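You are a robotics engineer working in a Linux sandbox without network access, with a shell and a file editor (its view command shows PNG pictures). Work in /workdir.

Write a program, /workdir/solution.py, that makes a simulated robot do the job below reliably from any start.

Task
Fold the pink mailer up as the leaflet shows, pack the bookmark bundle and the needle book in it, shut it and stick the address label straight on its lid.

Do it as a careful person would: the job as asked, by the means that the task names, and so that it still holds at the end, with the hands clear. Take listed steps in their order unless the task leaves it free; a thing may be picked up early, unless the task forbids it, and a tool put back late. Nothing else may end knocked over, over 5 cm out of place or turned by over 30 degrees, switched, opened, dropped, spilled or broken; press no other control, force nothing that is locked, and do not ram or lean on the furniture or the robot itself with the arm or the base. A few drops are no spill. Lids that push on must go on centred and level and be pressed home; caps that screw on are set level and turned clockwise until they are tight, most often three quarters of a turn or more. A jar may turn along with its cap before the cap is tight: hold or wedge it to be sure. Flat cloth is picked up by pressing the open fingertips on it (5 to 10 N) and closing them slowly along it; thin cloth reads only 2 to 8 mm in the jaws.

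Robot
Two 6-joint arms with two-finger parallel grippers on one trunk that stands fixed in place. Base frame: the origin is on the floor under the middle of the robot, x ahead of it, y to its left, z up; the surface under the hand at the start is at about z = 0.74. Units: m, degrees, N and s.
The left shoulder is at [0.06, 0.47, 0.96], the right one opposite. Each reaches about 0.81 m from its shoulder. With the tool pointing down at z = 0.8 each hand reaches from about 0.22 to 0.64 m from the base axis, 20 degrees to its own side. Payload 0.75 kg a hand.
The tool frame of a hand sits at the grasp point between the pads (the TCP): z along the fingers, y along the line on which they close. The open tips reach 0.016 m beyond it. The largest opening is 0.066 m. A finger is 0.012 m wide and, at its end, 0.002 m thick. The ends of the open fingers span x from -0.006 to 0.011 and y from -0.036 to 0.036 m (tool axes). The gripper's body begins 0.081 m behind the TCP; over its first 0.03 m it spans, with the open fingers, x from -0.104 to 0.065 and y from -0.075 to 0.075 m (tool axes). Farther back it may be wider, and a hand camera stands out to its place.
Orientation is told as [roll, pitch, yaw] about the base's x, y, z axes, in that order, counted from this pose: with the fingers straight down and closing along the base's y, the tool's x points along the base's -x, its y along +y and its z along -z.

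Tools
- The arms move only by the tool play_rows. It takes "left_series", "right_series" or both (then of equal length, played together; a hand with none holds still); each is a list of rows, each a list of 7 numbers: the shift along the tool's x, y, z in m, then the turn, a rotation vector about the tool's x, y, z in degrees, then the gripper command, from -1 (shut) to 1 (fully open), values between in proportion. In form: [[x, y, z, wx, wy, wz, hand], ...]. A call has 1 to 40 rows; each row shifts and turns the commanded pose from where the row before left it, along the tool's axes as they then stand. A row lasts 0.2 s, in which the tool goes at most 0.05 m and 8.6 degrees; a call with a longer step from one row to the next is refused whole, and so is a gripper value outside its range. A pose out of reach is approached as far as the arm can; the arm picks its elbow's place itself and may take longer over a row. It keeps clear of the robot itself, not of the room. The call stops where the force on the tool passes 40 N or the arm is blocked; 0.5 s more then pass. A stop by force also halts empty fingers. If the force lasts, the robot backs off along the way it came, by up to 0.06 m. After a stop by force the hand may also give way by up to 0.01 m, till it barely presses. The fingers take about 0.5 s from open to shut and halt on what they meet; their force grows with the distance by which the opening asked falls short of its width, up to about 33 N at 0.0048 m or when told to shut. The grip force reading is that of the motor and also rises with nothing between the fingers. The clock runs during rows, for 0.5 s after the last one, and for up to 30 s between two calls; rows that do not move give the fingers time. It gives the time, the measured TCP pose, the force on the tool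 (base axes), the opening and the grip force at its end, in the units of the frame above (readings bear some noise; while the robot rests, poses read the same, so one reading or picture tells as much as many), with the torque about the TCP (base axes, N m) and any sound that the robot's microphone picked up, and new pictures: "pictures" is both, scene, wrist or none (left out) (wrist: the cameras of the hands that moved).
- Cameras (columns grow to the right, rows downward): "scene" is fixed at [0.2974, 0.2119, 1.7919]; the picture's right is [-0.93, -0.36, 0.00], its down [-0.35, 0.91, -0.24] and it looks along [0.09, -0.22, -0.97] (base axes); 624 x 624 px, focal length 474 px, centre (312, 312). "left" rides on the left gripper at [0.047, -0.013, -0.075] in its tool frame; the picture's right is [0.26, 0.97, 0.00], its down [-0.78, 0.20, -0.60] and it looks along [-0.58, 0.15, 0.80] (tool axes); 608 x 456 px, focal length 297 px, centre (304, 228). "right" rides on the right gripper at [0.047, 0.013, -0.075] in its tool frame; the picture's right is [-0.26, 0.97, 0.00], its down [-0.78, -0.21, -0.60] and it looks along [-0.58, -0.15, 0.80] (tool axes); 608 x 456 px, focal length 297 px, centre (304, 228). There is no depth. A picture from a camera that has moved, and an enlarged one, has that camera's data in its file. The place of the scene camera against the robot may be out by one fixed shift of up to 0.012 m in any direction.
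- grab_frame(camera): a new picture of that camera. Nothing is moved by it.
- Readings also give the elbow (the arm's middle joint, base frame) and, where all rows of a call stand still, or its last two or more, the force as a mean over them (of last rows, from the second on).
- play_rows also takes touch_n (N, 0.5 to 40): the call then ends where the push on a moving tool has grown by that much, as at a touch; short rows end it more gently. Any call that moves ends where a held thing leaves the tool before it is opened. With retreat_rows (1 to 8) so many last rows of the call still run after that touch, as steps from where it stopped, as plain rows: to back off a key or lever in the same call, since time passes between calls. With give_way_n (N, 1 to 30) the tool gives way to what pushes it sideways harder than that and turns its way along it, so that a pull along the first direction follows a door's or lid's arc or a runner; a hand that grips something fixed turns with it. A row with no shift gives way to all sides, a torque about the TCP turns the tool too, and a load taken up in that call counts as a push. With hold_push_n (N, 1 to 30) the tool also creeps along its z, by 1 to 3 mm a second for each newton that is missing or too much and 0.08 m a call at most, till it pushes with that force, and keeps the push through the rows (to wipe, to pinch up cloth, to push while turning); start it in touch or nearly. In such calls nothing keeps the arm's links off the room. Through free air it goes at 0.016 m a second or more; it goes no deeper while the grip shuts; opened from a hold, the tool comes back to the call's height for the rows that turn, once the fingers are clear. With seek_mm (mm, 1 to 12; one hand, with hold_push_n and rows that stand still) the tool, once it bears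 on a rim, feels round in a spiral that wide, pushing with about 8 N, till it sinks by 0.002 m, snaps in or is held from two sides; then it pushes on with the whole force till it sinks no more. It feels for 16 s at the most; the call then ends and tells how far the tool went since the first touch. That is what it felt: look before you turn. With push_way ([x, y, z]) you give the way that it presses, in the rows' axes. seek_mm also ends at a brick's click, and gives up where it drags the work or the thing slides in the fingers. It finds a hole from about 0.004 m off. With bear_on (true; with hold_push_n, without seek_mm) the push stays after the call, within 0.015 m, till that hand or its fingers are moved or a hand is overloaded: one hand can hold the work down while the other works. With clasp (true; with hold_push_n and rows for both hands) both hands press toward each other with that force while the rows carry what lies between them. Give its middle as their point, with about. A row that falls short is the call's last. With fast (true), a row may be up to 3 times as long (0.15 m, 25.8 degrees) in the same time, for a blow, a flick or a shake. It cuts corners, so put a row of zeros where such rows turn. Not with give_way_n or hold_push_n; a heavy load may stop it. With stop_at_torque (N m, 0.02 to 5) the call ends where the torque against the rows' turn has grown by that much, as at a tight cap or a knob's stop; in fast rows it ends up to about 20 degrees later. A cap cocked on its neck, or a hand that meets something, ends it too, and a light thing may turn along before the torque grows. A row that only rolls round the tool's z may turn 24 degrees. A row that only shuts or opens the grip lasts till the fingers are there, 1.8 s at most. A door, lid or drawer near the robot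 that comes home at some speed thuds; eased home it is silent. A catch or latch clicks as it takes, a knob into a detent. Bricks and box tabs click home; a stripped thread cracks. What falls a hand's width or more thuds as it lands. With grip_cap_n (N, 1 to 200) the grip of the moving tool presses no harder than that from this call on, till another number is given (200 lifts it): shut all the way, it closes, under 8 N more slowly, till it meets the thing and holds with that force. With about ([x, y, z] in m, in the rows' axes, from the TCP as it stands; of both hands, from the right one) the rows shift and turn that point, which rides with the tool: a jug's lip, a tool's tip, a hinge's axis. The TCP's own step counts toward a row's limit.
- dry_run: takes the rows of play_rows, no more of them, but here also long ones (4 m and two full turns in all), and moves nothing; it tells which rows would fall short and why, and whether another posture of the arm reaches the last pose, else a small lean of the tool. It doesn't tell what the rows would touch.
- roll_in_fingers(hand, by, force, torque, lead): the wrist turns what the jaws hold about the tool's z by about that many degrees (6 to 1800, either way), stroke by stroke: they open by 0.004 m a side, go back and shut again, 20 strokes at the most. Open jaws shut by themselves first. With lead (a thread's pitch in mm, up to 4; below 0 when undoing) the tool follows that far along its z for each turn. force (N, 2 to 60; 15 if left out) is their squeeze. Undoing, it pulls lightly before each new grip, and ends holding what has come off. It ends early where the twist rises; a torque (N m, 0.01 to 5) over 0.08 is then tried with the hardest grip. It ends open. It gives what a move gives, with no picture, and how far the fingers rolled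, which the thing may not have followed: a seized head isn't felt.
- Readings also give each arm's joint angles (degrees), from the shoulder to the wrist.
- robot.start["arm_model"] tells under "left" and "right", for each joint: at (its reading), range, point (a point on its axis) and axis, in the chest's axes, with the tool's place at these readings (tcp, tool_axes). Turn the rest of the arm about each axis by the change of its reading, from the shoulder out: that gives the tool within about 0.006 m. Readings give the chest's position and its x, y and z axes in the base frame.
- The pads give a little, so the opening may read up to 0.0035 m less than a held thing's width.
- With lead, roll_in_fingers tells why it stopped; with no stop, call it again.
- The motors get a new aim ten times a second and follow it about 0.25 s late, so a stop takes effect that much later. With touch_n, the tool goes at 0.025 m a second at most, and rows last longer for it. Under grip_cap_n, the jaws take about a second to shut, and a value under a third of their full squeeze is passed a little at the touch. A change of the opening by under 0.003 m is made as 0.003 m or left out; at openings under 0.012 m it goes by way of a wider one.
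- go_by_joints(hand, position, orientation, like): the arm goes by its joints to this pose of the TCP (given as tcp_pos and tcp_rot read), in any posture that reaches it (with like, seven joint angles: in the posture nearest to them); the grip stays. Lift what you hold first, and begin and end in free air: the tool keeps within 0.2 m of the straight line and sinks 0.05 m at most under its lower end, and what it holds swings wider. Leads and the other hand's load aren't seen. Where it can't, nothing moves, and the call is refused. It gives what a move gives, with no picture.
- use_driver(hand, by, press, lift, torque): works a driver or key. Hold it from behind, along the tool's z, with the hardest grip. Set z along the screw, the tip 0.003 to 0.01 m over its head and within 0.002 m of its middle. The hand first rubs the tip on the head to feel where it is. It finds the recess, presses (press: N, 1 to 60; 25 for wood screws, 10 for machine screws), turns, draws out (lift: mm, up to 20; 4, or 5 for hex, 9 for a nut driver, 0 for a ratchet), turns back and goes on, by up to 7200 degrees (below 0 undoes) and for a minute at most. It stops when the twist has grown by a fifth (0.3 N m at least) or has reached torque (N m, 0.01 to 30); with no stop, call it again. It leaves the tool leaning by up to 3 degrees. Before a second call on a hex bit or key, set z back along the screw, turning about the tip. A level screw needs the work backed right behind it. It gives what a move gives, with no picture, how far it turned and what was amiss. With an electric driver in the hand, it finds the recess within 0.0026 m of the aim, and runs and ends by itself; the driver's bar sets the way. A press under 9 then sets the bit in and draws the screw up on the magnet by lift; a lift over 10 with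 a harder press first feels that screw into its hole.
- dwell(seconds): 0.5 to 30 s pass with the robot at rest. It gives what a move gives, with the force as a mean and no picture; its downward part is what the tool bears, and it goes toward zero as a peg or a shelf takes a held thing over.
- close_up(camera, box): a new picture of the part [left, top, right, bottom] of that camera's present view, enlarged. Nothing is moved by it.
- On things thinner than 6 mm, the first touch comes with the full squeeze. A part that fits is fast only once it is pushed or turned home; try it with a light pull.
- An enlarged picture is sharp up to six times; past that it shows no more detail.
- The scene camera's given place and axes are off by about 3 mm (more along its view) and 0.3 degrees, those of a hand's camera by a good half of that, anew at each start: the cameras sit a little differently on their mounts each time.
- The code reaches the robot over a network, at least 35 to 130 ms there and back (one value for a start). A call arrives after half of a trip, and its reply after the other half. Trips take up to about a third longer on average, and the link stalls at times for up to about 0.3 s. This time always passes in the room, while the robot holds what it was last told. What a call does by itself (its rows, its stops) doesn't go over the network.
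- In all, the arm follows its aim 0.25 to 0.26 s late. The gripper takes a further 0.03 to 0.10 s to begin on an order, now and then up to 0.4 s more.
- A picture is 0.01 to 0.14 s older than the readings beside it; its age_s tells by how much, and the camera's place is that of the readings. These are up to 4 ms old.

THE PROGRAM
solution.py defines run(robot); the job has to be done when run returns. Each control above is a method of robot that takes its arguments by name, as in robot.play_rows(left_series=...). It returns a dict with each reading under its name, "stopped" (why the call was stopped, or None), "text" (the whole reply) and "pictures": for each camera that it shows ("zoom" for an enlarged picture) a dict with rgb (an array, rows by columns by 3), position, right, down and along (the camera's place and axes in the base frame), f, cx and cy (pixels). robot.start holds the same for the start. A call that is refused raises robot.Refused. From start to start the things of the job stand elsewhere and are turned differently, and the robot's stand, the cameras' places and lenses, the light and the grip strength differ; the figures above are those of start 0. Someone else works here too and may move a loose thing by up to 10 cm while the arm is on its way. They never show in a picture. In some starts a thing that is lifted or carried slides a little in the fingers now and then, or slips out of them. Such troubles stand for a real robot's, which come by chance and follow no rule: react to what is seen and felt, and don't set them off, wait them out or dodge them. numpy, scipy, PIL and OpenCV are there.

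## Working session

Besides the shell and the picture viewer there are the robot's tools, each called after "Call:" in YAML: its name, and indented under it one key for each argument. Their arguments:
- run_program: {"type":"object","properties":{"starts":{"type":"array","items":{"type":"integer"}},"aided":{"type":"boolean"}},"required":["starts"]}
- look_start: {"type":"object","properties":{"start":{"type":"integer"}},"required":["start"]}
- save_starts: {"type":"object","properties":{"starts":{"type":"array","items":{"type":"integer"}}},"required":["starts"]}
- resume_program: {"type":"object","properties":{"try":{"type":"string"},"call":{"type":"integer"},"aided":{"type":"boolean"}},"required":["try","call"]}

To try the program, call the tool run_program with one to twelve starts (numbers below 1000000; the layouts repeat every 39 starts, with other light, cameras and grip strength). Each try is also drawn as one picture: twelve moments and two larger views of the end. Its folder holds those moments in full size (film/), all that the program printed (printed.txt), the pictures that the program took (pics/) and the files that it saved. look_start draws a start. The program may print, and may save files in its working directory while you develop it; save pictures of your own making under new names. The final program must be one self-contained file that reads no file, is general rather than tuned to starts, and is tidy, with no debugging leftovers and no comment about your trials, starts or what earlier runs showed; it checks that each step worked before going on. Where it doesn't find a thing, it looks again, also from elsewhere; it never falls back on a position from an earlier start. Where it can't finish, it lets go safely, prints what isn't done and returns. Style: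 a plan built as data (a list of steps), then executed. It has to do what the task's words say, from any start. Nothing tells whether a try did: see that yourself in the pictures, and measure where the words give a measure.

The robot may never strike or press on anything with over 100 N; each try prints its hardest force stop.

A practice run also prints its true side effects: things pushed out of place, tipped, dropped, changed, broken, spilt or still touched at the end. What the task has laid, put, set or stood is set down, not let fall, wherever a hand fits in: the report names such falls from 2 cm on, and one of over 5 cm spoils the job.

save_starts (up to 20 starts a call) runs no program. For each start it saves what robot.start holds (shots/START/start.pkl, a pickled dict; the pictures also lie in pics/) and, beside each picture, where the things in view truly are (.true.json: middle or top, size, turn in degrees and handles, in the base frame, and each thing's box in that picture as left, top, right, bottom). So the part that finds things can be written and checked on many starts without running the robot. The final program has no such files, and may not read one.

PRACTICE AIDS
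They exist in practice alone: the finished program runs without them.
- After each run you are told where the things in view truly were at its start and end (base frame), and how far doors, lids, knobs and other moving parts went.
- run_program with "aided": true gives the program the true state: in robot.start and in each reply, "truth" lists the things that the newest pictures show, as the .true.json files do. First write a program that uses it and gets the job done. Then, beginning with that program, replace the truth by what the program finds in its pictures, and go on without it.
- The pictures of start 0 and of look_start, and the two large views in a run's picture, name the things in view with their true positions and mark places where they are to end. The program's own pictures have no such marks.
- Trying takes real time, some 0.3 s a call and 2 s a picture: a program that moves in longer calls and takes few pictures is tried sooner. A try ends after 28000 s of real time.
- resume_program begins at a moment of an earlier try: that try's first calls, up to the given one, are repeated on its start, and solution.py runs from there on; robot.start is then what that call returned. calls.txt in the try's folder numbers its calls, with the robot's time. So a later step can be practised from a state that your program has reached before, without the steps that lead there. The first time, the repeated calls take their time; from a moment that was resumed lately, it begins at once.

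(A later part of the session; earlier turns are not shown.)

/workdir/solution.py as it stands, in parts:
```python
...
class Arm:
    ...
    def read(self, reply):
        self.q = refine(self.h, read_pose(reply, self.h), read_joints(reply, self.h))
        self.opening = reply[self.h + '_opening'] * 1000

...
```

```bash
cd /workdir && sed -n 2100,2820p solution.py
```

```text
HOOK = [
    (223, 34, 57), (223, 4, 57), (204, 4, 55), (189, 14, 46), (177, 38, 35), (151, 69, 28), (122, 87, 28), (92, 92, 28)
]
UNHOOK = [(130, 83, 28), (165, 60, 30), (215, 62, 34), (215, 110, 60)]
ROLL_UP = [(205, 68, 84, 66), (170, 76, 80, 66), (135, 90, 74, 66), (100, 88, 72, 66), (80, 84, 72, 66)]
ROLL_IN = [(67, 72, 72, 62), (61, 56, 72, 52), (53, 44, 76, 54), (62, 39, 84, 42), (70, 36, 94, 33), (73, 34, 101, 29)]
ROLL_AGAIN = [
    (97, 100, 72, 44), (97, 59, 72, 44), (81, 60, 72, 44), (68, 63, 72, 44), (70, 61, 74, 25), (69, 53, 76, 26),
    (63, 45, 79, 32), (57, 36, 85, 38), (63, 33, 93, 33), (71, 33, 100, 26)
]
ROLL_SHUT = [(76, 35, 100, 24), (80, 36, 94, 16), (83, 36, 89, 10), (83, 39, 86, 10)]
ROLL_DOWN = [
    (83, 36, 88, 10), (83, 30, 92, 10), (83, 26, 96, 10), (83, 25, 99, 10), (83, 24, 100, 10), (83, 22, 100, 10),
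    (83, 20, 100, 10)
]
DOWN_GRIPS = 24, 24, 24, 24, 20, 17, 14
ROLL_OFF = [(83, 30, 92, 10), (84, 100, 90, 10)]
PRESS = [(85.5, 102, 90, 0), (85.5, 69, 90, 0), (85.5, 62, 90, 0)]


def is_curled(rig, h):
    return rig.folds[LETTER[h] + 'top'] + rig.folds[LETTER[h] + 'inner'] > 85


def side_work(rig, h, stage):
    """The runs of poses for a stage of the work on one side; the left side is done in one place."""
    M = np.eye(4)
    sg = SIDE[h]
    roll = ROLL_AGAIN[::3] if is_curled(rig, h) else ROLL_UP[::2] + ROLL_IN[2::3]
    stages = {
        'ears': [
            [to.pose for to in ear_way(M, sg, wall, min(87, rig.folds[wall]), behind_ear(-37) + EAR_WAY[2::2])]
            for wall in ('front', 'back')
        ],
        'pry': [pry_poses(M, sg, SIDE_EDGE)],
        'hook': [hook_way(M, sg, HOOK[1::2] + UNHOOK[-2:])],
        'roll': [[to.pose for to in roll_way(M, sg, roll + ROLL_DOWN[-1:])]]
    }
    return stages[stage] if h == 'right' else sum(stages.values(), [])


def raise_side(rig, h):
    """Gets a finger under a side of the blank and breaks the crease of its outer wall."""
    side = LETTER[h]
    sg = SIDE[h]
    steady(rig, h, *side_work(rig, h, 'pry'))
    pry(rig, h, side + 'inner', SIDE_EDGE)
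    steady(rig, h, *side_work(rig, h, 'hook'))
    way = hook_way(rig.mailer, sg, HOOK)
    approach(rig, h, way, 66, then=[up(way[1], 10)])
    way = hook_way(rig.mailer, sg, HOOK)
    rig.folds.update({side + 'outer': 84, side + 'top': 6, side + 'inner': 16})
    rig.move(h, up(way[1], 3), *way[1:], speed=50)
    rig.folds.update({side + 'outer': 44, side + 'top': 4, side + 'inner': 14})
    rig.move(h, *hook_way(rig.mailer, sg, UNHOOK), speed=80)


def side_is_raised(rig, h):
    side = LETTER[h]
    look(rig, side + 'outer', side + 'inner')
    return at(folded(side + 'inner', rig.folds), (213 * SIDE[h], 0, 0))[2] > 76


def roll_side(rig, h):
    """Rolls a side over the ears, squeezes the double wall shut and slides down it till its tab clicks home."""
    side = LETTER[h]
    arm = rig.arm[h]
    steady(rig, h, *side_work(rig, h, 'roll'))
    rise, roll = (ROLL_AGAIN[:2], ROLL_AGAIN[2:]) if is_curled(rig, h) else (ROLL_UP, ROLL_IN)

    def way(keys):
        return roll_way(rig.mailer, SIDE[h], keys)

    approach(rig, h, way(rise + roll + ROLL_DOWN), rise[0][3])
    rig.clicked = False
    rig.folds[side + 'outer'] = 90
    rig.move(h, *way(rise), speed=50)
    rig.folds.update({side + 'top': 90, side + 'inner': 45, side + 'front ear': 90, side + 'back ear': 90})
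    for to in way(roll):
        rig.move(h, to, speed=30, turn=20)
    rig.folds[side + 'inner'] = 90
    for to in way(ROLL_SHUT):
        rig.move(h, To(to.pose, 0), Grip(0), speed=10, turn=10, grip_cap_n=24)
        if arm.opening < 10.5:
            break
    for to, grip in zip(way(ROLL_DOWN), DOWN_GRIPS):
        if rig.clicked or not 7 < arm.opening < 13:
            break
        rig.move(h, to.pose, speed=15, wait=1, grip_cap_n=grip)
    rig.move(h, way(ROLL_OFF)[0].pose, speed=30)
    unpinch(rig, h, 28, way(ROLL_OFF)[1].pose)


def side_stands(rig, h):
    """Whether the tab holds a rolled side upright; if the side has sprung back, this sees how it lies now."""
    names = [LETTER[h] + name for name in ('outer', 'top', 'inner')]
    look(rig, *names, slack=2, otherwise=dict(zip(names, (52, 54, 62))))
    stands = rig.folds[names[0]] > 82
    if stands:
        rig.folds.update(dict.fromkeys(names, 90))
    return stands


def lock_side(rig, h):
    """Rolls a side in; then presses on top of it, which seats its tab and squares the long walls."""

    def way():
        return [to.pose for to in roll_way(rig.mailer, SIDE[h], PRESS)]

    if rig.folds[LETTER[h] + 'outer'] < 90:
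        roll_side(rig, h)
        if not side_stands(rig, h):
            raise Trouble(f'the {h} side has sprung back')
    approach(rig, h, way(), 0)
    above, over, on_top = way()
    rig.move(h, over, speed=40)
    rig.move(h, on_top, Push(30), Grip(0, 2), Push(0), over, speed=15)
    rig.move(h, above)
    rig.locked.add(h)


def side_is_locked(rig, h):
    return side_stands(rig, h) and h in rig.locked


def turn_flap(rig, h, name, grip, angle, rest, seconds):
    """Pinches a flap of the lid and turns it by angle; grip gives the hand's pose for each angle of the flap."""
    start = rig.folds[name]
    turns = np.linspace(start, angle, 5)[1:]
    approach(rig, h, [back(grip(start), 55), *map(grip, [start, *turns])], 50, 'lid', name)
    start = rig.folds[name]
    rig.move(h, back(grip(start), 45), grip(start))
    pinch(rig, h, THICK, name)
    for rig.folds[name] in turns:
        rig.move(h, grip(rig.folds[name]), turn=20)
    rig.call('dwell', seconds=seconds)
    rig.folds[name] = rest
    rig.move(h, grip((angle + rest) / 2), grip(rest + 2))
    unpinch(rig, h, 30, back(grip(rest + 2), 58))


def tuck_pose(M, folds, angle):
    return posed(
        M @ folded('tuck', dict(folds, tuck=angle)), 1, np.array([52, 233.9, THICK / 2]),
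        -cosd(25) * EX - sind(25) * EY, EZ, EY
    )


def fold_tuck(rig):
    look(rig, 'lid', 'tuck')
    poses = [tuck_pose(np.eye(4), rig.folds, angle) for angle in (0, 60, 120)]
    steady(rig, 'right', [back(poses[0], 55), *poses])
    turn_flap(rig, 'right', 'tuck', lambda angle: tuck_pose(rig.mailer, rig.folds, angle), 120, 66, 10)


def tuck_is_bent(rig):
    look(rig, 'lid', 'tuck')
    return rig.folds['tuck'] > 55


def wing_pose(M, sg, folds, angle):
    wing = 'LR'[sg > 0] + ' wing'
    return posed(
        M @ folded(wing, {**folds, wing: angle}), sg, np.array([99.5, 160, THICK / 2]), -sind(55) * EX - cosd(55) * EY,
        EZ, EY
    )


def lid_way(M, sg, folds, keys):
    """Both pads lie along the lid: x of their tips, how far the front one is before the card, the opening, the push."""
    frame = M @ folded('lid', folds)
    return [
        To(
            posed(
                frame, sg, np.array([x, 160.5, gap - width]), -cosd(35) * EX - sind(35) * EY, EZ, EY - 0.3 * EX,
                -width / 2
            ),
            width,
            -sg * push * M[:3, 0]
        )
        for x, gap, width, push in keys
    ]


WING_WAY = [
    (140, 28, 40, 0), (106, 28, 40, 0), (94, 36, 48, 3), (79, 38, 48, 7), (65, 35, 41, 8), (55, 28, 30, 5),
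    (48, 18, 17, 0), (47, 15, 14, 0)
]
WING_WAY_OUT = [(56, 36, 40, 0), (70, 48, 54, 0), (84, 54, 62, 0), (102, 54, 62, 0), (140, 46, 62, 0)]


def fold_wing(rig, h):
    """Turns a wing of the lid in, then squeezes it toward the lid, so that it springs back to a little past square."""
    wing = LETTER[h] + 'wing'
    sg = SIDE[h]
    look(rig, 'lid', wing)
    turns = [wing_pose(np.eye(4), sg, rig.folds, angle) for angle in (0, 55, 108)]
    steady(rig, h, [back(turns[0], 55), *turns], [to.pose for to in lid_way(np.eye(4), sg, rig.folds, WING_WAY[::3])])
    if rig.folds[wing] < 45:
        turn_flap(rig, h, wing, lambda angle: wing_pose(rig.mailer, sg, rig.folds, angle), 108, 55, 3)
    approach(rig, h, lid_way(rig.mailer, sg, rig.folds, WING_WAY), 40, 'lid')
    for to, rig.folds[wing] in zip(lid_way(rig.mailer, sg, rig.folds, WING_WAY), (55, 55, 70, 90, 110, 130, 150, 156)):
        rig.move(h, to, speed=30)
    rig.call('dwell', seconds=5)
    rig.folds[wing] = 96
    rig.move(h, *lid_way(rig.mailer, sg, rig.folds, WING_WAY_OUT), speed=40)


def wing_is_in(rig, h):
    wing = LETTER[h] + 'wing'
    look(rig, 'lid', wing)
    return 88 < rig.folds[wing] < 112


# ----------------------------------------------------------------------------------------------------------------------
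# Packing and shutting
# ----------------------------------------------------------------------------------------------------------------------

Load = namedtuple('Load', 'name grip origin')  # grip: the pose of the fingertips in the thing's frame


def item_grip(tilt):
    return shift(0, 0, -12) @ Ry(tilt) @ hand((0, 0, 0), -EZ, EY, EX)


def way_in(M, name, grip, turn):
    """The way of a hand that brings a thing over the left wall and down into the mailer."""
    floor = ITEMS[name].floor
    spots = [(-165, -43, 99), (-40, -38, 95), (0, -14, 91), (0, -3, floor + 46), (0, 2, floor + 21)]
    return [M @ shift(*spot) @ Rx(6) @ Rz(turn) @ grip for spot in spots]


def set_out(rig):
    """Leaves the mailer where it can be packed, shut and labelled, with both hands off it."""
    M = np.eye(4)
    work = [('left', way_in(M, 'needle book', item_grip(0), 180)[1:]), ('left', shut_poses(M, rig.folds)[::3])]
    lay = lay_way(M, corner_grip(0, 1))
    make_room(rig, [*work, ('right', [*lay, moved(lay[-1], M, 0, -35, -6)])], 'right')
    for h in HANDS:
        park(rig, h)


def is_set_out(rig):
    look(rig, 'lid')
    return not any(arm.holds for arm in rig.arm.values())


def pack(rig, name):
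    """Takes a thing by its long sides and sets it down in the mailer."""
    h = 'left'
    arm = rig.arm[h]
    size = ITEMS[name].size
    opening = min(66, size[1] + 16)
    park(rig, h)
    look(rig, 'lid')
    item = find_item(rig, name)
    card = cKDTree(at(rig.mailer, card_points(rig.folds)))

    def rate(option):
        grip = item_grip(option[0])
        T = item @ Rz(option[1]) @ grip
        return min(
            ease(rig, h, [up(T, 95), T], card, 'tray')[0], ease(rig, h, way_in(rig.mailer, name, grip, option[2]))[0]
        )

    _, (tilt, turn, turn_in) = first_good(
        [(tilt, turn, turn_in) for tilt in (0, 12, -12, 24, -24) for turn in (0, 180) for turn_in in (180, 0)], rate
    )
    grip = item_grip(tilt)
    item = item @ Rz(turn)
    travel(
        rig, h, up(item @ grip, 60), ease(rig, h, [up(item @ grip, 95), item @ grip])[1], opening, [up(item @ grip, 35)]
    )
    rig.settle(h)
    item = look_again(rig, h, name, item)
    T = item @ grip
    rig.move(h, up(T, 20), free=True)
    rig.move(h, T, speed=30)
    if arm.lag()[2] < -5:
        raise Trouble(f'a finger came down on something beside the {name}')
    pinch(rig, h, size[1] - 1, name, slack=3.5, wait=1, grip_cap_n=25)
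    arm.carries = Load(name, grip, item)
    rig.move(h, up(T, 95), speed=80)
    check_grip(rig, h)
    look(rig, 'lid')
    way = way_in(rig.mailer, name, grip, turn_in)
    rig.move(h, Swing(arm.solve(way[0], bend=ease(rig, h, way)[1])), free=True)
    check_grip(rig, h)
    look(rig)
    way = way_in(rig.mailer, name, grip_now(rig, h), turn_in)
    rig.move(h, *way[1:3], speed=80, free=True)
    check_grip(rig, h)
    rig.move(h, *way[3:], speed=40)
    if arm.lag()[2] < -13:
        raise Trouble(f'the {name} does not go down into the mailer')
    arm.carries = None
    unpinch(
        rig,
        h,
        size[1] + 5,
        *[moved(way[4], rig.mailer, *d) for d in ((0, -4, 20), (0, -22, 80 - ITEMS[name].floor))],
        speed=40
    )


def grip_now(rig, h):
    """The grip on a carried thing, which may have slid along the fingers."""
    arm = rig.arm[h]
    load = arm.carries
    expected = arm.tip() @ inv(load.grip)
    now, seen = search_thing([view_from(rig, h)], load.name, expected, 24, 0)
    slid = (inv(expected) @ now)[0, 3]
    return shift(-slid * (seen > 0.35), 0, 0) @ load.grip


def is_packed(rig, name):
    size, floor = ITEMS[name]
    plane = rig.mailer @ shift(0, 0, floor + size[2])
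    T, seen = search_thing(take_views(rig, around(plane, 110), ['left']), name, plane, 56, 90)
    corners = at(inv(rig.mailer) @ T, CORNERS * size / 2)
    return seen > 0.5 and np.all(np.abs(corners[:, :2]) < (92, 60))


def check_grip(rig, h):
    arm = rig.arm[h]
    if abs(arm.opening - arm.held_width) > 4:
        name = arm.carries.name
        arm.carries = None
        unpinch(rig, h, 66)
        raise Trouble(f'the {name} slipped out of the fingers')


def put_back(rig, h):
    """Sets a carried thing down where it was taken."""
    arm = rig.arm[h]
    load = arm.carries
    T = load.origin @ load.grip
    here = arm.goal()
    rig.move(h, up(here, max(0, TABLE + 95 - here[2, 3])))
    travel(rig, h, up(T, 95), then=[up(T, 30)])
    rig.move(h, up(T, 2), speed=30)
    arm.carries = None
    unpinch(rig, h, 66, up(T, 70))


def on_lid(lid, tuck, name, d):
    """The point on the outside of the lid or its tuck flap that lies d beyond the crease between them."""
    return at(folded(name, {'back': 90, 'lid': lid, 'tuck': tuck}), (2, 209.9 + d, 0))


def lid_touch(M, point, slope, offset):
    R = Rx(slope)[:3, :3]
    return posed(M, -1, point + 5.8 * sind(25) * R[:, 2], R @ lean(25, 0), R @ EY, -EX, offset)


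def straddle(M, lid, tuck, slope=None, width=58):
    """One fingertip lies on the tuck flap; the other one on the lid, unless a slope of the hand is given."""
    point = on_lid(lid, tuck, 'tuck', 38)
    span = on_lid(lid, tuck, 'lid', -34) - point
    if slope is None:
        slope, width = atan2d(span[2], span[1]), np.linalg.norm(span)
    return To(lid_touch(M, point, slope, -width / 2), width, (0, 0, -np.interp(lid, [0, 50, 70], [5, 8, 12])))


SHUT_KEYS = [
    (-15, 88, 0), (0, 90, -6), (12, 90, -12), (25, 91), (35, 95), (45, 102), (52, 109), (57, 113), (63, 113), (69, 112)
]
# The lid's angle, the opening, the slope, the push.
PUSH_HOME = [(74, 50, 30, 14), (80, 56, 18, 17), (86, 58, 8, 19), (91, 58, 3, 18)]
LID_EDGE = -20, -34  # from the label's spot


def shut_keys(folds):
    """The keys that are still to go from where the lid and its tuck flap stand."""
    lid, tuck = folds['lid'], folds['tuck']
    slope = [np.interp(lid, [-15, 12], [0, -12])] * int(lid < 18)
    return [(lid, tuck, *slope), (lid + 3, tuck + 12, *slope)] + [key for key in SHUT_KEYS if key[0] > lid + 6]


def shut_poses(M, folds):
    poses = [straddle(M, *key).pose for key in shut_keys(folds)]
    return [moved(poses[0], M, 0, 12, 22), *poses]


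def wings_out(rig):
    return [h for h in HANDS if rig.folds[LETTER[h] + 'wing'] < 55]


def shut(rig):
    """Shuts the lid with its wings in; if it only stands ajar, a press on its front edge will do."""
    park(rig, 'right')
    look(rig, 'lid', 'tuck', 'L wing', 'R wing')
    if wings_out(rig) and rig.folds['lid'] < 20:
        fold_wing(rig, wings_out(rig)[0])
        set_out(rig)
        look(rig, 'lid', 'tuck', 'L wing', 'R wing')
    if wings_out(rig):
        raise Trouble('a wing of the lid stands out')
    if rig.folds['lid'] < 66:
        return draw_lid_down(rig)
    dab(rig, [LID_EDGE], 20)
    let_go(rig, 'left')


def draw_lid_down(rig):
    """Draws the lid down by its tuck flap, steers the flap behind the front wall and pushes the lid home."""
    h = 'left'
    arm = rig.arm[h]
    approach(rig, h, shut_poses(rig.mailer, rig.folds), 58, 'lid', 'tuck')
    rig.move(h, *shut_poses(rig.mailer, rig.folds)[:2], free=True)
    for key in shut_keys(rig.folds)[1:]:
        rig.folds.update(lid=key[0], tuck=key[1])
        rig.move(h, straddle(rig.mailer, *key), speed=30, turn=20)
        if key[0] in (35, 57):
            look(rig, slack=2)
    for lid, width, slope, push in PUSH_HOME:
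        rig.folds.update(lid=lid, tuck=180 - lid)
        T = lid_touch(rig.mailer, on_lid(lid, 0, 'lid', -31), slope, width / 2)
        rig.move(h, To(T, width, -push * (rig.mailer @ Rx(lid / 2 - 45))[:3, 2]), speed=25, wait=1)
        if arm.lag()[2] < -10:
            break
    rig.move(h, Push(0), up(arm.goal(), 70))


def is_shut(rig):
    """A lid that stands ajar shows only from the side."""
    look(rig, slack=10)
    peer(rig, 'left', up(rig.mailer, 60), 260, (50, 35))
    look(rig, 'lid', otherwise={'lid': 70, 'tuck': 103})
    return rig.folds['lid'] > 86 and not wings_out(rig)


# ----------------------------------------------------------------------------------------------------------------------
# The label
# ----------------------------------------------------------------------------------------------------------------------

LABEL_SPOT = shift(20, 1, 60)  # where the leaflet shows it
HINGE = -11.5  # the line about which the label's free edge bends up


def corner_grip(swing, flip):
    """The pads lie on the faces of the label's right front corner."""
    R = Rz(swing)[:3, :3]
    return hand((30, -22, 0), R @ EY, EZ, flip * R @ EX)


def tilted(pitch, y=HINGE):
    return shift(0, y, 0) @ Rx(-pitch) @ shift(0, -y, 0)


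SAG = tilted(5.5) @ shift(30, 0, 0) @ Ry(-4.5) @ shift(-30, 0, 0)  # how the label hangs from the corner that is held


def peel_way(label, grip, pitch):
    """The lower pad, sloping by pitch, rises under the free edge and bends it up against the upper pad."""

    def under(bend, width, z=0):
        return To(
            label @ shift(
                0, 23.5 * (cosd(pitch) - cosd(bend)), 23.5 * (sind(bend) - sind(pitch)) + z
            ) @ tilted(pitch) @ shift(0, 0, width / 2) @ grip,
            width
        )

    start = under(0, 50, -7)
    return [To(back(start.pose, 30), 50), start] + [
        under(share * pitch, width) for share, width in ((0, 50), (0.25, 40), (0.5, 28), (0.75, 16), (1, 6), (1, 0))
    ]


def lay_way(M, grip, pitch=40):
    """The label comes down on its far edge, and then lies down flat up to the corner that is held."""
    return [
        M @ LABEL_SPOT @ shift(0, 0, z) @ tilted(pitch, y) @ grip for z, y in ((45, 35), (20, 35), (0, 35), (0, HINGE))
    ]


def peel_label(rig):
    h = 'right'
    arm = rig.arm[h]
    if arm.carries:
        return
    stand_clear(rig)
    look(rig)
    label = find_label(rig)

    def poses(grip, pitch):
        way = peel_way(label, grip, pitch)
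        return [way[0].pose, way[1].pose, way[-1].pose, up(way[-1].pose, 85), *lay_way(rig.mailer, grip)]

    def rate(option):
        return ease(rig, h, poses(corner_grip(*option[:2]), option[2]), touch='feeder')[0]

    _, (swing, flip, pitch) = first_good(
        [
            (swing, flip, pitch)
            for pitch in (50, 55, 45, 60, 40, 65, 35, 70)
            for swing in (0, -20, 20)
            for flip in (1, -1)
        ],
        rate
    )
    grip = corner_grip(swing, flip)
    start = poses(grip, pitch)[0]
    travel(rig, h, up(start, 15), ease(rig, h, poses(grip, pitch), touch='feeder')[1], 50, [start])
    rig.settle(h)
    label = look_again(rig, h, 'label', label, enough=0.25)
    way = peel_way(label, grip, pitch)
    rig.move(h, *way[:2], speed=30, free=True)
    rig.move(h, *way[2:], Grip(0, 4), speed=20)
    arm.carries = Load('label', grip, label)
    rig.move(h, up(way[-1].pose, 20), speed=30)
    rig.move(h, up(way[-1].pose, 85))


def see_label(rig, expected, extent, turn):
    """The label's pose near the expected one, and how much of its outline is seen."""
    views = take_views(rig, around(expected, 90), ['left'])
    return max(
        (search_thing(views, name, expected, extent, turn) for name in ('label', 'shaded label')),
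        key=lambda found: found[1]
    )


def label_is_held(rig):
    """Brings the label over the lid, where the other hand sees how it lies in the fingers."""
    h = 'right'
    arm = rig.arm[h]
    if not arm.carries:
        return False
    way = lay_way(rig.mailer, arm.carries.grip)
    travel(rig, h, way[0])
    rig.settle(h)
    expected = arm.tip() @ inv(arm.carries.grip) @ SAG
    peer(rig, 'left', expected)
    label, seen = see_label(rig, expected, 24, 20)
    if seen > 0.55:
        arm.carries = arm.carries._replace(grip=SAG @ inv(label) @ arm.tip())
    if seen < 0.3:
        arm.carries = None
    return arm.carries is not None


def lower_label(rig):
    h = 'right'
    look(rig, slack=10)
    way = lay_way(rig.mailer, rig.arm[h].carries.grip)
    rig.move(h, *way[:2], free=True)
    rig.settle(h)
    look(rig)
    way = lay_way(rig.mailer, rig.arm[h].carries.grip)
    rig.move(h, way[1], free=True)
    rig.move(h, *way[2:], speed=20, wait=2)


def lay_label(rig):
    """Lays the label on the lid without pressing it; if it lies askew there, it is lifted and laid anew."""
    arm = rig.arm['right']
    lower_label(rig)
    for _ in range(2):
        look(rig)
        spot = rig.mailer @ LABEL_SPOT
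        label, seen = see_label(rig, spot, 16, 10)
        length, angle = apart(spot, label)
        if seen < 0.55 or (length < 9 and angle < 2.5):
            return
        arm.carries = arm.carries._replace(
            grip=inv(lay_way(rig.mailer, np.eye(4))[-1]) @ spot @ inv(label) @ arm.goal()
        )
        lower_label(rig)


def label_is_laid(rig):
    arm = rig.arm['right']
    return apart(arm.tip(), lay_way(rig.mailer, arm.carries.grip)[-1])[0] < 17


def dab(rig, points, force):
    """Presses on the lid at these points from the label's spot with the left fingertips, and stays on the last one."""
    h = 'left'
    other = rig.arm['right']
    busy = cKDTree(arm_points(other.h, other.q + other.offset, 12))

    def poses(leaning):
        return [stand(rig.mailer @ LABEL_SPOT, -1, (x, y, 0), *leaning) for x, y in points]

    def rate(leaning):
        return ease(rig, h, [up(poses(leaning)[0], 40), *poses(leaning)], busy, width=0)[0]

    _, leaning = first_good(
        [
            (tilt, azimuth, roll)
            for roll in (90, -90, 0)
            for tilt in (20, 28, 35, 44, 10)
            for azimuth in (15, 35, 0, -30)
        ],
        rate
    )
    way = poses(leaning)
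    let_go(rig, h)
    travel(rig, h, up(way[0], 40), ease(rig, h, [up(way[0], 40), *way])[1], 0)
    for T in way[:-1]:
        rig.move(h, up(T, 12), T, Push(force), Grip(0, 2), Push(0), up(T, 12), speed=50)
    rig.move(h, up(way[-1], 12), way[-1], Push(force + 3), speed=50)
    rig.arm[h].holds = 'lid'


def leave_label(rig):
    """The glue clings to the lower finger, so the other hand sticks the label down while that one slides out."""
    h = 'right'
    arm = rig.arm[h]
    if arm.carries:
        dab(rig, [(-30, 23), (0, 23), (30, 23), (-30, 0), (8, 7)], 9)
        T = lay_way(rig.mailer, arm.carries.grip)[-1]
        T = T @ shift(0, 6 * np.sign(T[2, 1]), 0)
        rig.move(h, To(T, 12), Grip(12, 2), speed=20)
        arm.carries = None
        for d in (6, 12, 20, 35):
            rig.move(h, moved(T, rig.mailer, 0, -d, 0), speed=20, wait=2)
        rig.move(h, up(arm.goal(), 40))
    park(rig, h)
    let_go(rig, 'left')


def label_is_on(rig):
    peer(rig, 'left', rig.mailer @ LABEL_SPOT, 260)
    look(rig, slack=10)
    label, seen = see_label(rig, rig.mailer @ LABEL_SPOT, 32, 30)
    return seen > 0.5 and np.all(np.abs(at(inv(rig.mailer) @ label, CORNERS * (45, 35, 0))[:, :2]) < (88, 54))


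def rub_label(rig):
    """Presses the label down all over, from its middle outward."""
    dab(rig, [(0, 0), (-30, 0), (-30, 23), (0, 23), (30, 23), (30, 0), (30, -23), (0, -23), (-30, -23)], 9)
    let_go(rig, 'left')


def stand_clear(rig):
    for h in HANDS:
        park(rig, h)


def is_clear(rig):
    return all(np.linalg.norm(arm.tip()[:3, 3] - rig.mailer[:3, 3]) > 200 for arm in rig.arm.values())


# ----------------------------------------------------------------------------------------------------------------------
# The job
# ----------------------------------------------------------------------------------------------------------------------

Step = namedtuple('Step', 'name do check arguments', defaults=((),))


def side_steps(h):
    return [
        Step(f'fold the {h} front ear in', fold_ear, ear_is_in, (h, 'front')),
        Step(f'fold the {h} back ear in', fold_ear, ear_is_in, (h, 'back')),
        Step(f'raise the {h} side', raise_side, side_is_raised, (h,)),
        Step(f'roll the {h} side in and lock it', lock_side, side_is_locked, (h,))
    ]


PLAN = [
    Step('find the things', survey, is_surveyed),
    Step('raise the back wall', raise_back, lambda rig: wall_is_raised(rig, 'back')),
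    Step('stand the back wall up', stand_back, lambda rig: wall_stands(rig, 'back')),
    Step('raise the front wall', raise_front, lambda rig: wall_is_raised(rig, 'front')),
    Step('stand the front wall up', stand_front, lambda rig: wall_stands(rig, 'front')),
    *side_steps('left'),
    *side_steps('right'),
    Step('bend the tuck flap', fold_tuck, tuck_is_bent),
    Step('fold the right wing in', fold_wing, wing_is_in, ('right',)),
    Step('fold the left wing in', fold_wing, wing_is_in, ('left',)),
    Step('set the mailer out for packing', set_out, is_set_out),
    Step('pack the bookmark bundle', pack, is_packed, ('bookmark bundle',)),
    Step('pack the needle book', pack, is_packed, ('needle book',)),
    Step('shut the lid', shut, is_shut),
    Step('peel the label off its feeder', peel_label, label_is_held),
    Step('lay the label on the lid', lay_label, label_is_laid),
    Step('let go of the label', leave_label, label_is_on),
    Step('rub the label down', rub_label, label_is_on),
    Step('take the hands away', stand_clear, is_clear)
]
TRIES = 6


def attempt(rig, action, *arguments):
    """What the action returns; if it runs into trouble, the hands draw back and that is None."""
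    try:
        return action(rig, *arguments)
    except Trouble as trouble:
        print(f'Trouble: {trouble}.')
        withdraw(rig)


def carry_out(rig, step):
    """Repeats a step till its check finds it done."""
    for _ in range(TRIES):
        attempt(rig, step.do, *step.arguments)
        if attempt(rig, step.check, *step.arguments):
            return True
    return False


def give_up(rig):
    """Sets down what the hands hold and takes them away."""
    withdraw(rig)
    if rig.arm['right'].carries:
        attempt(rig, leave_label)
    attempt(rig, stand_clear)


def run(robot):
    rig = Rig(robot)
    for number, step in enumerate(PLAN):
        if not carry_out(rig, step):
            give_up(rig)
            print('Not done: ' + '; '.join(later.name for later in PLAN[number:-1]) + '.')
            return
        print(f'Done: {step.name}.')
```

```bash
cd /workdir && cp solution.py tmp/final_v2.py && rm -rf tmp/src_v2 && cp -r src tmp/src_v2 && grep -nE "truth|open\(|dev\(|import " solution.py; python3 -c "import ast;ast.parse(open('solution.py').read())"; awk 'length>120' solution.py | wc -l
```

```text
7:import re
8:from collections import namedtuple
10:import cv2
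11:import numpy as np
12:from scipy.optimize import least_squares
13:from scipy.spatial import cKDTree
14:from scipy.spatial.transform import Rotation
0
```

Call:
run_program:
  starts: [174,175,177,178,180,181,183,184,186,187,189,190]

```text
start 174: the program ran to its end; ended at 1242 s after 888 calls; force stops 0; side effects: none; picture: runs/107_start174/film.png
truly, at the start (base frame, m): pink mailer middle [0.384, -0.012, 0.741], turned -114.0 degrees; bookmark bundle middle [0.578, 0.332, 0.753], turned -114.0 degrees; pink mailer inside top [0.388, -0.013, 0.743], turned -114.0 degrees; needle book middle [0.484, 0.378, 0.753], turned -120.0 degrees; address label middle [0.388, -0.38, 0.815], turned -71.0 degrees; pink mailer left inner wall middle [0.459, 0.158, 0.741], turned to -0.0 degrees (shut 90.0, open 0.0); pink mailer left wall top middle [0.446, 0.129, 0.741], turned to -0.0 degrees (shut 90.0, open 0.0); pink mailer left front ear middle [0.356, 0.121, 0.741], turned to -0.0 degrees (shut 90.0, open 0.0); pink mailer left outer wall middle [0.433, 0.098, 0.741], turned to -0.0 degrees (shut 90.0, open 0.0); pink mailer right front ear middle [0.267, -0.08, 0.741], turned to -0.0 degrees (shut 90.0, open 0.0); pink mailer left back ear middle [0.501, 0.057, 0.741], turned to 0.0 degrees (shut 90.0, open 0.0); pink mailer right outer wall middle [0.335, -0.122, 0.741], turned to -0.0 degrees (shut 90.0, open 0.0); pink mailer right wall top middle [0.322, -0.152, 0.741], turned to -0.0 degrees (shut 90.0, open 0.0); pink mailer front wall middle [0.31, 0.021, 0.741], turned to 0.0 degrees (shut 90.0, open 0.0); white order tray middle [0.529, 0.356, 0.746], turned -116.0 degrees; pink mailer right inner wall middle [0.309,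 -0.181, 0.741], turned to -0.0 degrees (shut 90.0, open 0.0)
truly, at the end (base frame, m): pink mailer middle [0.366, 0.039, 0.741], turned -80.0 degrees; address label middle [0.368, 0.023, 0.8], turned -76.0 degrees; label feeder middle [0.435, -0.364, 0.777], turned -70.0 degrees; white order tray middle [0.528, 0.356, 0.746], turned -116.0 degrees; pink mailer left wall top middle [0.351, 0.125, 0.8], turned to 93.0 degrees (shut 90.0, open 0.0); pink mailer left outer wall middle [0.351, 0.128, 0.771], turned to 89.5 degrees (shut 90.0, open 0.0); pink mailer left front ear middle [0.322, 0.12, 0.77], turned to 89.4 degrees (shut 90.0, open 0.0); pink mailer left inner wall middle [0.352, 0.121, 0.771], turned to 86.3 degrees (shut 90.0, open 0.0); pink mailer left lid wing middle [0.354, 0.115, 0.777], turned to 94.9 degrees (shut 90.0, open 0.0); pink mailer right wall top middle [0.382, -0.048, 0.8], turned to 90.7 degrees (shut 90.0, open 0.0); pink mailer right front ear middle [0.353, -0.053, 0.77], turned to 89.4 degrees (shut 90.0, open 0.0); pink mailer lid middle [0.367, 0.039, 0.798], turned to 91.5 degrees (shut 90.0, open 0.0); pink mailer right outer wall middle [0.382, -0.051, 0.771], turned to 89.5 degrees (shut 90.0, open 0.0); pink mailer right inner wall middle [0.381, -0.044, 0.772], turned to 88.6 degrees (shut 90.0, open 0.0); pink mailer back wall middle [0.417, 0.048, 0.771], turned to 91.2 degrees (shut 90.0, open 0.0); yellow t-shirt middle [0.6, -0.63, 0.78], its own corners (two of the hem, then the upper outer ends) [[0.587, -0.66, 0.751], [0.596, -0.602, 0.747], [0.571, -0.544, 0.746], [0.654, -0.68, 0.746]], the middle of its top edge [0.604, -0.587, 0.791], 17% lying open
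truly, parts that move: pink mailer left inner wall turns from 90 (shut) to 0 (open) degrees: -0 at the start, -0 to 116.7 on the way, 86.3 at the end; pink mailer left wall top turns from 90 (shut) to 0 (open) degrees: -0 at the start, -0.9 to 98.4 on the way, 93 at the end; pink mailer left front ear turns from 90 (shut) to 0 (open) degrees: -0 at the start, -44.5 to 167.1 on the way, 89.4 at the end; pink mailer left outer wall turns from 90 (shut) to 0 (open) degrees: -0 at the start, -5.9 to 90.7 on the way, 89.5 at the end; pink mailer right front ear turns from 90 (shut) to 0 (open) degrees: -0 at the start, -43.7 to 163 on the way, 89.4 at the end; pink mailer left back ear turns from 90 (shut) to 0 (open) degrees: 0 at the start, -61.3 to 163.6 on the way, 89.5 at the end; pink mailer right outer wall turns from 90 (shut) to 0 (open) degrees: -0 at the start, -6.6 to 90.6 on the way, 89.5 at the end; pink mailer right wall top turns from 90 (shut) to 0 (open) degrees: -0 at the start, -0.5 to 98.3 on the way, 90.7 at the end
Done: find the things.
Done: raise the back wall.
Done: stand the back wall up.
Done: raise the front wall.
Done: stand the front wall up.
Done: fold the left front ear in.
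Done: fold the left back ear in.
Done: raise the left side.
Done: roll the left side in and lock it.
Done: fold the right front ear in.
Done: fold the right back ear in.
Done: raise the right side.
Done: roll the right side in and lock it.
Done: bend the tuck flap.
Done: fold the right wing in.
Done: fold the left wing in.
Done: set the mailer out for packing.
Done: pack the bookmark bundle.
Done: pack the needle book.
Done: shut the lid.
Done: peel the label off its feeder.
Done: lay the label on the lid.
Done: let go of the label.
Done: rub the label down.
Done: take the hands away.

start 175: the program ran to its end; ended at 1279 s after 890 calls; force stops 0; side effects: none; picture: runs/107_start175/film.png
truly, at the start (base frame, m): pink mailer middle [0.271, 0.055, 0.741], turned -99.0 degrees; bookmark bundle middle [0.353, 0.44, 0.753], turned -6.0 degrees; pink mailer inside top [0.275, 0.054, 0.743], turned -99.0 degrees; needle book middle [0.338, 0.336, 0.753], turned -12.0 degrees; address label middle [0.337, -0.349, 0.815], turned -98.0 degrees; white order tray middle [0.345, 0.385, 0.746], turned -8.0 degrees; pink mailer left inner wall middle [0.301, 0.238, 0.741], turned to -0.0 degrees (shut 90.0, open 0.0); pink mailer left wall top middle [0.296, 0.206, 0.741], turned to -0.0 degrees (shut 90.0, open 0.0); pink mailer left outer wall middle [0.291, 0.174, 0.741], turned to -0.0 degrees (shut 90.0, open 0.0); pink mailer left back ear middle [0.368, 0.15, 0.741], turned to 0.0 degrees (shut 90.0, open 0.0); pink mailer left lid wing middle [0.446, 0.128, 0.741], turned to 0.0 degrees (shut 90.0, open 0.0); pink mailer left front ear middle [0.211, 0.176, 0.741], turned to -0.0 degrees (shut 90.0, open 0.0); pink mailer right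 outer wall middle [0.252, -0.064, 0.741], turned to -0.0 degrees (shut 90.0, open 0.0); pink mailer right back ear middle [0.332, -0.067, 0.741], turned to 0.0 degrees (shut 90.0, open 0.0); pink mailer right wall top middle [0.246, -0.096, 0.741], turned to -0.0 degrees (shut 90.0, open 0.0); pink mailer back wall middle [0.351, 0.042, 0.741], turned to -0.0 degrees (shut 90.0, open 0.0)
truly, at the end (base frame, m): pink mailer middle [0.364, 0.024, 0.741], turned -78.0 degrees; address label middle [0.371, 0.002, 0.8], turned -79.0 degrees; label feeder middle [0.383, -0.357, 0.777], turned -97.0 degrees; white order tray middle [0.345, 0.385, 0.746], turned -8.0 degrees; yellow t-shirt middle [0.5, -0.579, 0.78], its own corners (two of the hem, then the upper outer ends) [[0.487, -0.61, 0.751], [0.497, -0.552, 0.747], [0.471, -0.494, 0.746], [0.554, -0.63, 0.746]], the middle of its top edge [0.504, -0.537, 0.791], 17% lying open; pink mailer left wall top middle [0.346, 0.109, 0.8], turned to 93.0 degrees (shut 90.0, open 0.0); pink mailer left outer wall middle [0.345, 0.113, 0.771], turned to 89.5 degrees (shut 90.0, open 0.0); pink mailer left inner wall middle [0.347, 0.106, 0.771], turned to 86.3 degrees (shut 90.0, open 0.0); pink mailer left front ear middle [0.317, 0.103, 0.77], turned to 89.4 degrees (shut 90.0, open 0.0); pink mailer left lid wing middle [0.349, 0.1, 0.777], turned to 94.7 degrees (shut 90.0, open 0.0); pink mailer right wall top middle [0.383, -0.062, 0.8], turned to 93.2 degrees (shut 90.0, open 0.0); pink mailer right front ear middle [0.354, -0.068, 0.77], turned to 89.4 degrees (shut 90.0, open 0.0); pink mailer right outer wall middle [0.383, -0.065, 0.771], turned to 89.5 degrees (shut 90.0, open 0.0); cream sewing basket middle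 [0.602, -0.572, 0.767], turned -90.0 degrees; pink mailer right inner wall middle [0.382, -0.058, 0.771], turned to 86.1 degrees (shut 90.0, open 0.0); pink mailer lid middle [0.365, 0.024, 0.798], turned to 91.5 degrees (shut 90.0, open 0.0)
truly, parts that move: pink mailer left inner wall turns from 90 (shut) to 0 (open) degrees: -0 at the start, -0 to 112.2 on the way, 86.3 at the end; pink mailer left wall top turns from 90 (shut) to 0 (open) degrees: -0 at the start, -0.6 to 95.7 on the way, 93 at the end; pink mailer left outer wall turns from 90 (shut) to 0 (open) degrees: -0 at the start, -5.3 to 90.6 on the way, 89.5 at the end; pink mailer left back ear turns from 90 (shut) to 0 (open) degrees: 0 at the start, -54 to 163.7 on the way, 89.5 at the end; pink mailer left lid wing turns from 90 (shut) to 0 (open) degrees: 0 at the start, 0 to 161.5 on the way, 94.7 at the end; pink mailer left front ear turns from 90 (shut) to 0 (open) degrees: -0 at the start, -31.3 to 167.2 on the way, 89.4 at the end; pink mailer right outer wall turns from 90 (shut) to 0 (open) degrees: -0 at the start, -6.6 to 90.5 on the way, 89.5 at the end; pink mailer right back ear turns from 90 (shut) to 0 (open) degrees: 0 at the start, -54 to 162.7 on the way, 89.5 at the end
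Done: find the things.
Done: raise the back wall.
Done: stand the back wall up.
Done: raise the front wall.
Done: stand the front wall up.
Done: fold the left front ear in.
Done: fold the left back ear in.
Done: raise the left side.
Done: roll the left side in and lock it.
Done: fold the right front ear in.
Done: fold the right back ear in.
Done: raise the right side.
Done: roll the right side in and lock it.
Done: bend the tuck flap.
Done: fold the right wing in.
Done: fold the left wing in.
Done: set the mailer out for packing.
Done: pack the bookmark bundle.
Done: pack the needle book.
Done: shut the lid.
Done: peel the label off its feeder.
Done: lay the label on the lid.
Done: let go of the label.
Done: rub the label down.
Done: take the hands away.

start 177: the program ran to its end; ended at 1334 s after 874 calls; force stops 0; side effects: none; picture: runs/107_start177/film.png
truly, at the start (base frame, m): pink mailer middle [0.258, -0.022, 0.741], turned -116.0 degrees; bookmark bundle middle [0.396, 0.275, 0.753], turned 178.0 degrees; pink mailer inside top [0.261, -0.023, 0.743], turned -116.0 degrees; needle book middle [0.404, 0.379, 0.753], turned 172.0 degrees; address label middle [0.31, -0.371, 0.815], turned -88.0 degrees; pink mailer back wall middle [0.331, -0.057, 0.741], turned to -0.0 degrees (shut 90.0, open 0.0); pink mailer lid middle [0.402, -0.092, 0.741], turned to -0.0 degrees (shut 90.0, open 0.0); pink mailer right back ear middle [0.281, -0.155, 0.741], turned to 0.0 degrees (shut 90.0, open 0.0); pink mailer right lid wing middle [0.358, -0.183, 0.741], turned to 0.0 degrees (shut 90.0, open 0.0); pink mailer right outer wall middle [0.205, -0.13, 0.741], turned to -0.0 degrees (shut 90.0, open 0.0); pink mailer tuck flap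 middle [0.47, -0.125, 0.741], turned to -0.0 degrees (shut 90.0, open 0.0); pink mailer left back ear middle [0.377, 0.042, 0.741], turned to 0.0 degrees (shut 90.0, open 0.0); pink mailer left lid wing middle [0.446, -0.001, 0.741], turned to 0.0 degrees (shut 90.0, open 0.0); pink mailer left inner wall middle [0.339, 0.145, 0.741], turned to -0.0 degrees (shut 90.0, open 0.0); pink mailer right wall top middle [0.191, -0.16, 0.741], turned to -0.0 degrees (shut 90.0, open 0.0); pink mailer left wall top middle [0.325, 0.116, 0.741], turned to -0.0 degrees (shut 90.0, open 0.0)
truly, at the end (base frame, m): pink mailer middle [0.364, 0.051, 0.741], turned -86.0 degrees; address label middle [0.367, 0.031, 0.8], turned -86.0 degrees; label feeder middle [0.358, -0.37, 0.777], turned -88.0 degrees; white order tray middle [0.401, 0.329, 0.746], turned 176.0 degrees; pink mailer left wall top middle [0.358, 0.139, 0.8], turned to 93.2 degrees (shut 90.0, open 0.0); pink mailer left outer wall middle [0.358, 0.142, 0.771], turned to 89.5 degrees (shut 90.0, open 0.0); pink mailer left front ear middle [0.329, 0.137, 0.77], turned to 89.4 degrees (shut 90.0, open 0.0); pink mailer left inner wall middle [0.358, 0.135, 0.771], turned to 86.0 degrees (shut 90.0, open 0.0); pink mailer left lid wing middle [0.36, 0.13, 0.777], turned to 92.3 degrees (shut 90.0, open 0.0); yellow t-shirt middle [0.501, -0.629, 0.78], its own corners (two of the hem, then the upper outer ends) [[0.487, -0.66, 0.751], [0.497, -0.602, 0.747], [0.471, -0.544, 0.746], [0.554, -0.68, 0.746]], the middle of its top edge [0.504, -0.587, 0.791], 17% lying open; pink mailer lid middle [0.364, 0.051, 0.798], turned to 91.5 degrees (shut 90.0, open 0.0); pink mailer front wall middle [0.312, 0.048, 0.771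], turned to 89.3 degrees (shut 90.0, open 0.0); pink mailer tuck flap middle [0.315, 0.048, 0.77], turned to 88.1 degrees (shut 90.0, open 0.0); pink mailer back wall middle [0.415, 0.054, 0.771], turned to 91.2 degrees (shut 90.0, open 0.0); pink mailer right wall top middle [0.369, -0.036, 0.8], turned to 93.4 degrees (shut 90.0, open 0.0); pink mailer right front ear middle [0.34, -0.038, 0.77], turned to 89.4 degrees (shut 90.0, open 0.0)
truly, parts that move: pink mailer back wall turns from 90 (shut) to 0 (open) degrees: -0 at the start, -0.2 to 155.5 on the way, 91.2 at the end; pink mailer lid turns from 90 (shut) to 0 (open) degrees: -0 at the start, -61 to 91.5 on the way, 91.5 at the end; pink mailer right back ear turns from 90 (shut) to 0 (open) degrees: 0 at the start, -60.6 to 163 on the way, 89.5 at the end; pink mailer right lid wing turns from 90 (shut) to 0 (open) degrees: 0 at the start, 0 to 159.5 on the way, 92.5 at the end; pink mailer right outer wall turns from 90 (shut) to 0 (open) degrees: -0 at the start, -7.6 to 90.6 on the way, 89.5 at the end; pink mailer tuck flap turns from 90 (shut) to 0 (open) degrees: -0 at the start, -0 to 119.1 on the way, 88.1 at the end; pink mailer left back ear turns from 90 (shut) to 0 (open) degrees: 0 at the start, -60.6 to 163.5 on the way, 89.5 at the end; pink mailer left lid wing turns from 90 (shut) to 0 (open) degrees: 0 at the start, -1.1 to 160.5 on the way, 92.3 at the end
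Done: find the things.
Done: raise the back wall.
Done: stand the back wall up.
Done: raise the front wall.
Done: stand the front wall up.
Done: fold the left front ear in.
Done: fold the left back ear in.
Done: raise the left side.
Done: roll the left side in and lock it.
Done: fold the right front ear in.
Done: fold the right back ear in.
Done: raise the right side.
Done: roll the right side in and lock it.
Done: bend the tuck flap.
Done: fold the right wing in.
Done: fold the left wing in.
Done: set the mailer out for packing.
Done: pack the bookmark bundle.
Done: pack the needle book.
Done: shut the lid.
Done: peel the label off its feeder.
Done: lay the label on the lid.
Done: let go of the label.
Done: rub the label down.
Done: take the hands away.

start 178: the program ran to its end; ended at 1293 s after 886 calls; force stops 0; side effects: none; picture: runs/107_start178/film.png
truly, at the start (base frame, m): pink mailer middle [0.256, 0.065, 0.741], turned -74.0 degrees; bookmark bundle middle [0.362, 0.523, 0.753], turned -13.0 degrees; pink mailer inside top [0.26, 0.066, 0.743], turned -74.0 degrees; needle book middle [0.334, 0.422, 0.753], turned -19.0 degrees; address label middle [0.336, -0.269, 0.815], turned -75.0 degrees; pink mailer back wall middle [0.334, 0.087, 0.741], turned to -0.0 degrees (shut 90.0, open 0.0); pink mailer right outer wall middle [0.289, -0.051, 0.741], turned to -0.0 degrees (shut 90.0, open 0.0); pink mailer right back ear middle [0.363, -0.019, 0.741], turned to 0.0 degrees (shut 90.0, open 0.0); pink mailer front wall middle [0.179, 0.043, 0.741], turned to 0.0 degrees (shut 90.0, open 0.0); pink mailer right wall top middle [0.298, -0.083, 0.741], turned to -0.0 degrees (shut 90.0, open 0.0); pink mailer right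 front ear middle [0.21, -0.063, 0.741], turned to -0.0 degrees (shut 90.0, open 0.0); pink mailer lid middle [0.411, 0.109, 0.741], turned to -0.0 degrees (shut 90.0, open 0.0); pink mailer right inner wall middle [0.307, -0.113, 0.741], turned to -0.0 degrees (shut 90.0, open 0.0); pink mailer right lid wing middle [0.439, 0.012, 0.741], turned to 0.0 degrees (shut 90.0, open 0.0); white order tray middle [0.347, 0.47, 0.746], turned -15.0 degrees; pink mailer left back ear middle [0.303, 0.192, 0.741], turned to 0.0 degrees (shut 90.0, open 0.0)
truly, at the end (base frame, m): pink mailer middle [0.345, 0.039, 0.741], turned -76.0 degrees; address label middle [0.353, 0.02, 0.8], turned -77.0 degrees; white order tray middle [0.347, 0.47, 0.746], turned -15.0 degrees; label feeder middle [0.382, -0.256, 0.777], turned -75.0 degrees; yellow t-shirt middle [0.5, -0.529, 0.78], its own corners (two of the hem, then the upper outer ends) [[0.487, -0.56, 0.751], [0.497, -0.502, 0.747], [0.471, -0.444, 0.746], [0.554, -0.58, 0.746]], the middle of its top edge [0.504, -0.487, 0.791], 17% lying open; pink mailer left wall top middle [0.325, 0.125, 0.8], turned to 93.2 degrees (shut 90.0, open 0.0); pink mailer left outer wall middle [0.324, 0.128, 0.771], turned to 89.5 degrees (shut 90.0, open 0.0); pink mailer left inner wall middle [0.326, 0.121, 0.771], turned to 86.0 degrees (shut 90.0, open 0.0); pink mailer left lid wing middle [0.328, 0.116, 0.777], turned to 92.2 degrees (shut 90.0, open 0.0); pink mailer left front ear middle [0.296, 0.117, 0.77], turned to 89.4 degrees (shut 90.0, open 0.0); cream sewing basket middle [0.602, -0.522, 0.767], turned -90.0 degrees; pink mailer right wall top middle [0.366, -0.046, 0.8], turned to 93.5 degrees (shut 90.0, open 0.0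); pink mailer right front ear middle [0.338, -0.053, 0.77], turned to 89.4 degrees (shut 90.0, open 0.0); pink mailer right outer wall middle [0.367, -0.049, 0.771], turned to 89.5 degrees (shut 90.0, open 0.0); pink mailer lid middle [0.346, 0.039, 0.798], turned to 91.5 degrees (shut 90.0, open 0.0); pink mailer right inner wall middle [0.365, -0.042, 0.771], turned to 85.8 degrees (shut 90.0, open 0.0)
truly, parts that move: pink mailer back wall turns from 90 (shut) to 0 (open) degrees: -0 at the start, -0.1 to 154.7 on the way, 91.2 at the end; pink mailer right outer wall turns from 90 (shut) to 0 (open) degrees: -0 at the start, -5.7 to 90.6 on the way, 89.5 at the end; pink mailer right back ear turns from 90 (shut) to 0 (open) degrees: 0 at the start, -58.1 to 161.2 on the way, 89.4 at the end; pink mailer front wall turns from 90 (shut) to 0 (open) degrees: 0 at the start, 0 to 145.2 on the way, 89.3 at the end; pink mailer right wall top turns from 90 (shut) to 0 (open) degrees: -0 at the start, -0.3 to 98.5 on the way, 93.5 at the end; pink mailer right front ear turns from 90 (shut) to 0 (open) degrees: -0 at the start, -24.7 to 162.4 on the way, 89.4 at the end; pink mailer lid turns from 90 (shut) to 0 (open) degrees: -0 at the start, -58.7 to 91.5 on the way, 91.5 at the end; pink mailer right inner wall turns from 90 (shut) to 0 (open) degrees: -0 at the start, -0 to 118.8 on the way, 85.8 at the end
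Done: find the things.
Done: raise the back wall.
Done: stand the back wall up.
Done: raise the front wall.
Done: stand the front wall up.
Done: fold the left front ear in.
Done: fold the left back ear in.
Done: raise the left side.
Done: roll the left side in and lock it.
Done: fold the right front ear in.
Done: fold the right back ear in.
Done: raise the right side.
Done: roll the right side in and lock it.
Done: bend the tuck flap.
Done: fold the right wing in.
Done: fold the left wing in.
Done: set the mailer out for packing.
Done: pack the bookmark bundle.
Done: pack the needle book.
Done: shut the lid.
Done: peel the label off its feeder.
Done: lay the label on the lid.
Done: let go of the label.
Done: rub the label down.
Done: take the hands away.

start 180: the program ran to its end; ended at 1242 s after 868 calls; force stops 0; side effects: none; picture: runs/107_start180/film.png
truly, at the start (base frame, m): pink mailer middle [0.38, 0.101, 0.741], turned -79.0 degrees; bookmark bundle middle [0.538, 0.422, 0.753], turned -84.0 degrees; pink mailer inside top [0.384, 0.102, 0.743], turned -79.0 degrees; needle book middle [0.433, 0.414, 0.753], turned -90.0 degrees; address label middle [0.428, -0.276, 0.815], turned -107.0 degrees; white order tray middle [0.483, 0.417, 0.746], turned -86.0 degrees; pink mailer left inner wall middle [0.345, 0.283, 0.741], turned to -0.0 degrees (shut 90.0, open 0.0); pink mailer left wall top middle [0.351, 0.252, 0.741], turned to -0.0 degrees (shut 90.0, open 0.0); pink mailer left back ear middle [0.438, 0.224, 0.741], turned to 0.0 degrees (shut 90.0, open 0.0); pink mailer left outer wall middle [0.357, 0.219, 0.741], turned to -0.0 degrees (shut 90.0, open 0.0); pink mailer left lid wing middle [0.519, 0.23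, 0.741], turned to 0.0 degrees (shut 90.0, open 0.0); pink mailer right front ear middle [0.322, -0.022, 0.741], turned to -0.0 degrees (shut 90.0, open 0.0); pink mailer front wall middle [0.301, 0.086, 0.741], turned to 0.0 degrees (shut 90.0, open 0.0); pink mailer right outer wall middle [0.402, -0.017, 0.741], turned to -0.0 degrees (shut 90.0, open 0.0); pink mailer left front ear middle [0.281, 0.194, 0.741], turned to -0.0 degrees (shut 90.0, open 0.0); pink mailer right wall top middle [0.408, -0.05, 0.741], turned to -0.0 degrees (shut 90.0, open 0.0)
truly, at the end (base frame, m): address label middle [0.375, 0.016, 0.8], turned -80.0 degrees; white order tray middle [0.483, 0.417, 0.746], turned -86.0 degrees; label feeder middle [0.475, -0.29, 0.777], turned -107.0 degrees; pink mailer left wall top middle [0.356, 0.117, 0.8], turned to 93.2 degrees (shut 90.0, open 0.0); pink mailer left outer wall middle [0.355, 0.121, 0.771], turned to 89.5 degrees (shut 90.0, open 0.0); pink mailer left inner wall middle [0.356, 0.114, 0.771], turned to 86.1 degrees (shut 90.0, open 0.0); pink mailer left lid wing middle [0.359, 0.108, 0.777], turned to 93.7 degrees (shut 90.0, open 0.0); yellow t-shirt middle [0.6, -0.53, 0.78], its own corners (two of the hem, then the upper outer ends) [[0.587, -0.56, 0.751], [0.596, -0.502, 0.747], [0.571, -0.444, 0.746], [0.654, -0.58, 0.746]], the middle of its top edge [0.604, -0.487, 0.791], 17% lying open; pink mailer right wall top middle [0.386, -0.055, 0.8], turned to 93.8 degrees (shut 90.0, open 0.0); pink mailer lid middle [0.371, 0.031, 0.798], turned to 91.5 degrees (shut 90.0, open 0.0); pink mailer right outer wall middle [0.387, -0.059, 0.771], turned to 89.5 degrees (shut 90.0, open 0.0); pink mailer right inner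 wall middle [0.386, -0.052, 0.771], turned to 85.5 degrees (shut 90.0, open 0.0); pink mailer front wall middle [0.32, 0.022, 0.771], turned to 89.3 degrees (shut 90.0, open 0.0); pink mailer tuck flap middle [0.323, 0.022, 0.77], turned to 88.1 degrees (shut 90.0, open 0.0); pink mailer back wall middle [0.421, 0.04, 0.771], turned to 91.2 degrees (shut 90.0, open 0.0)
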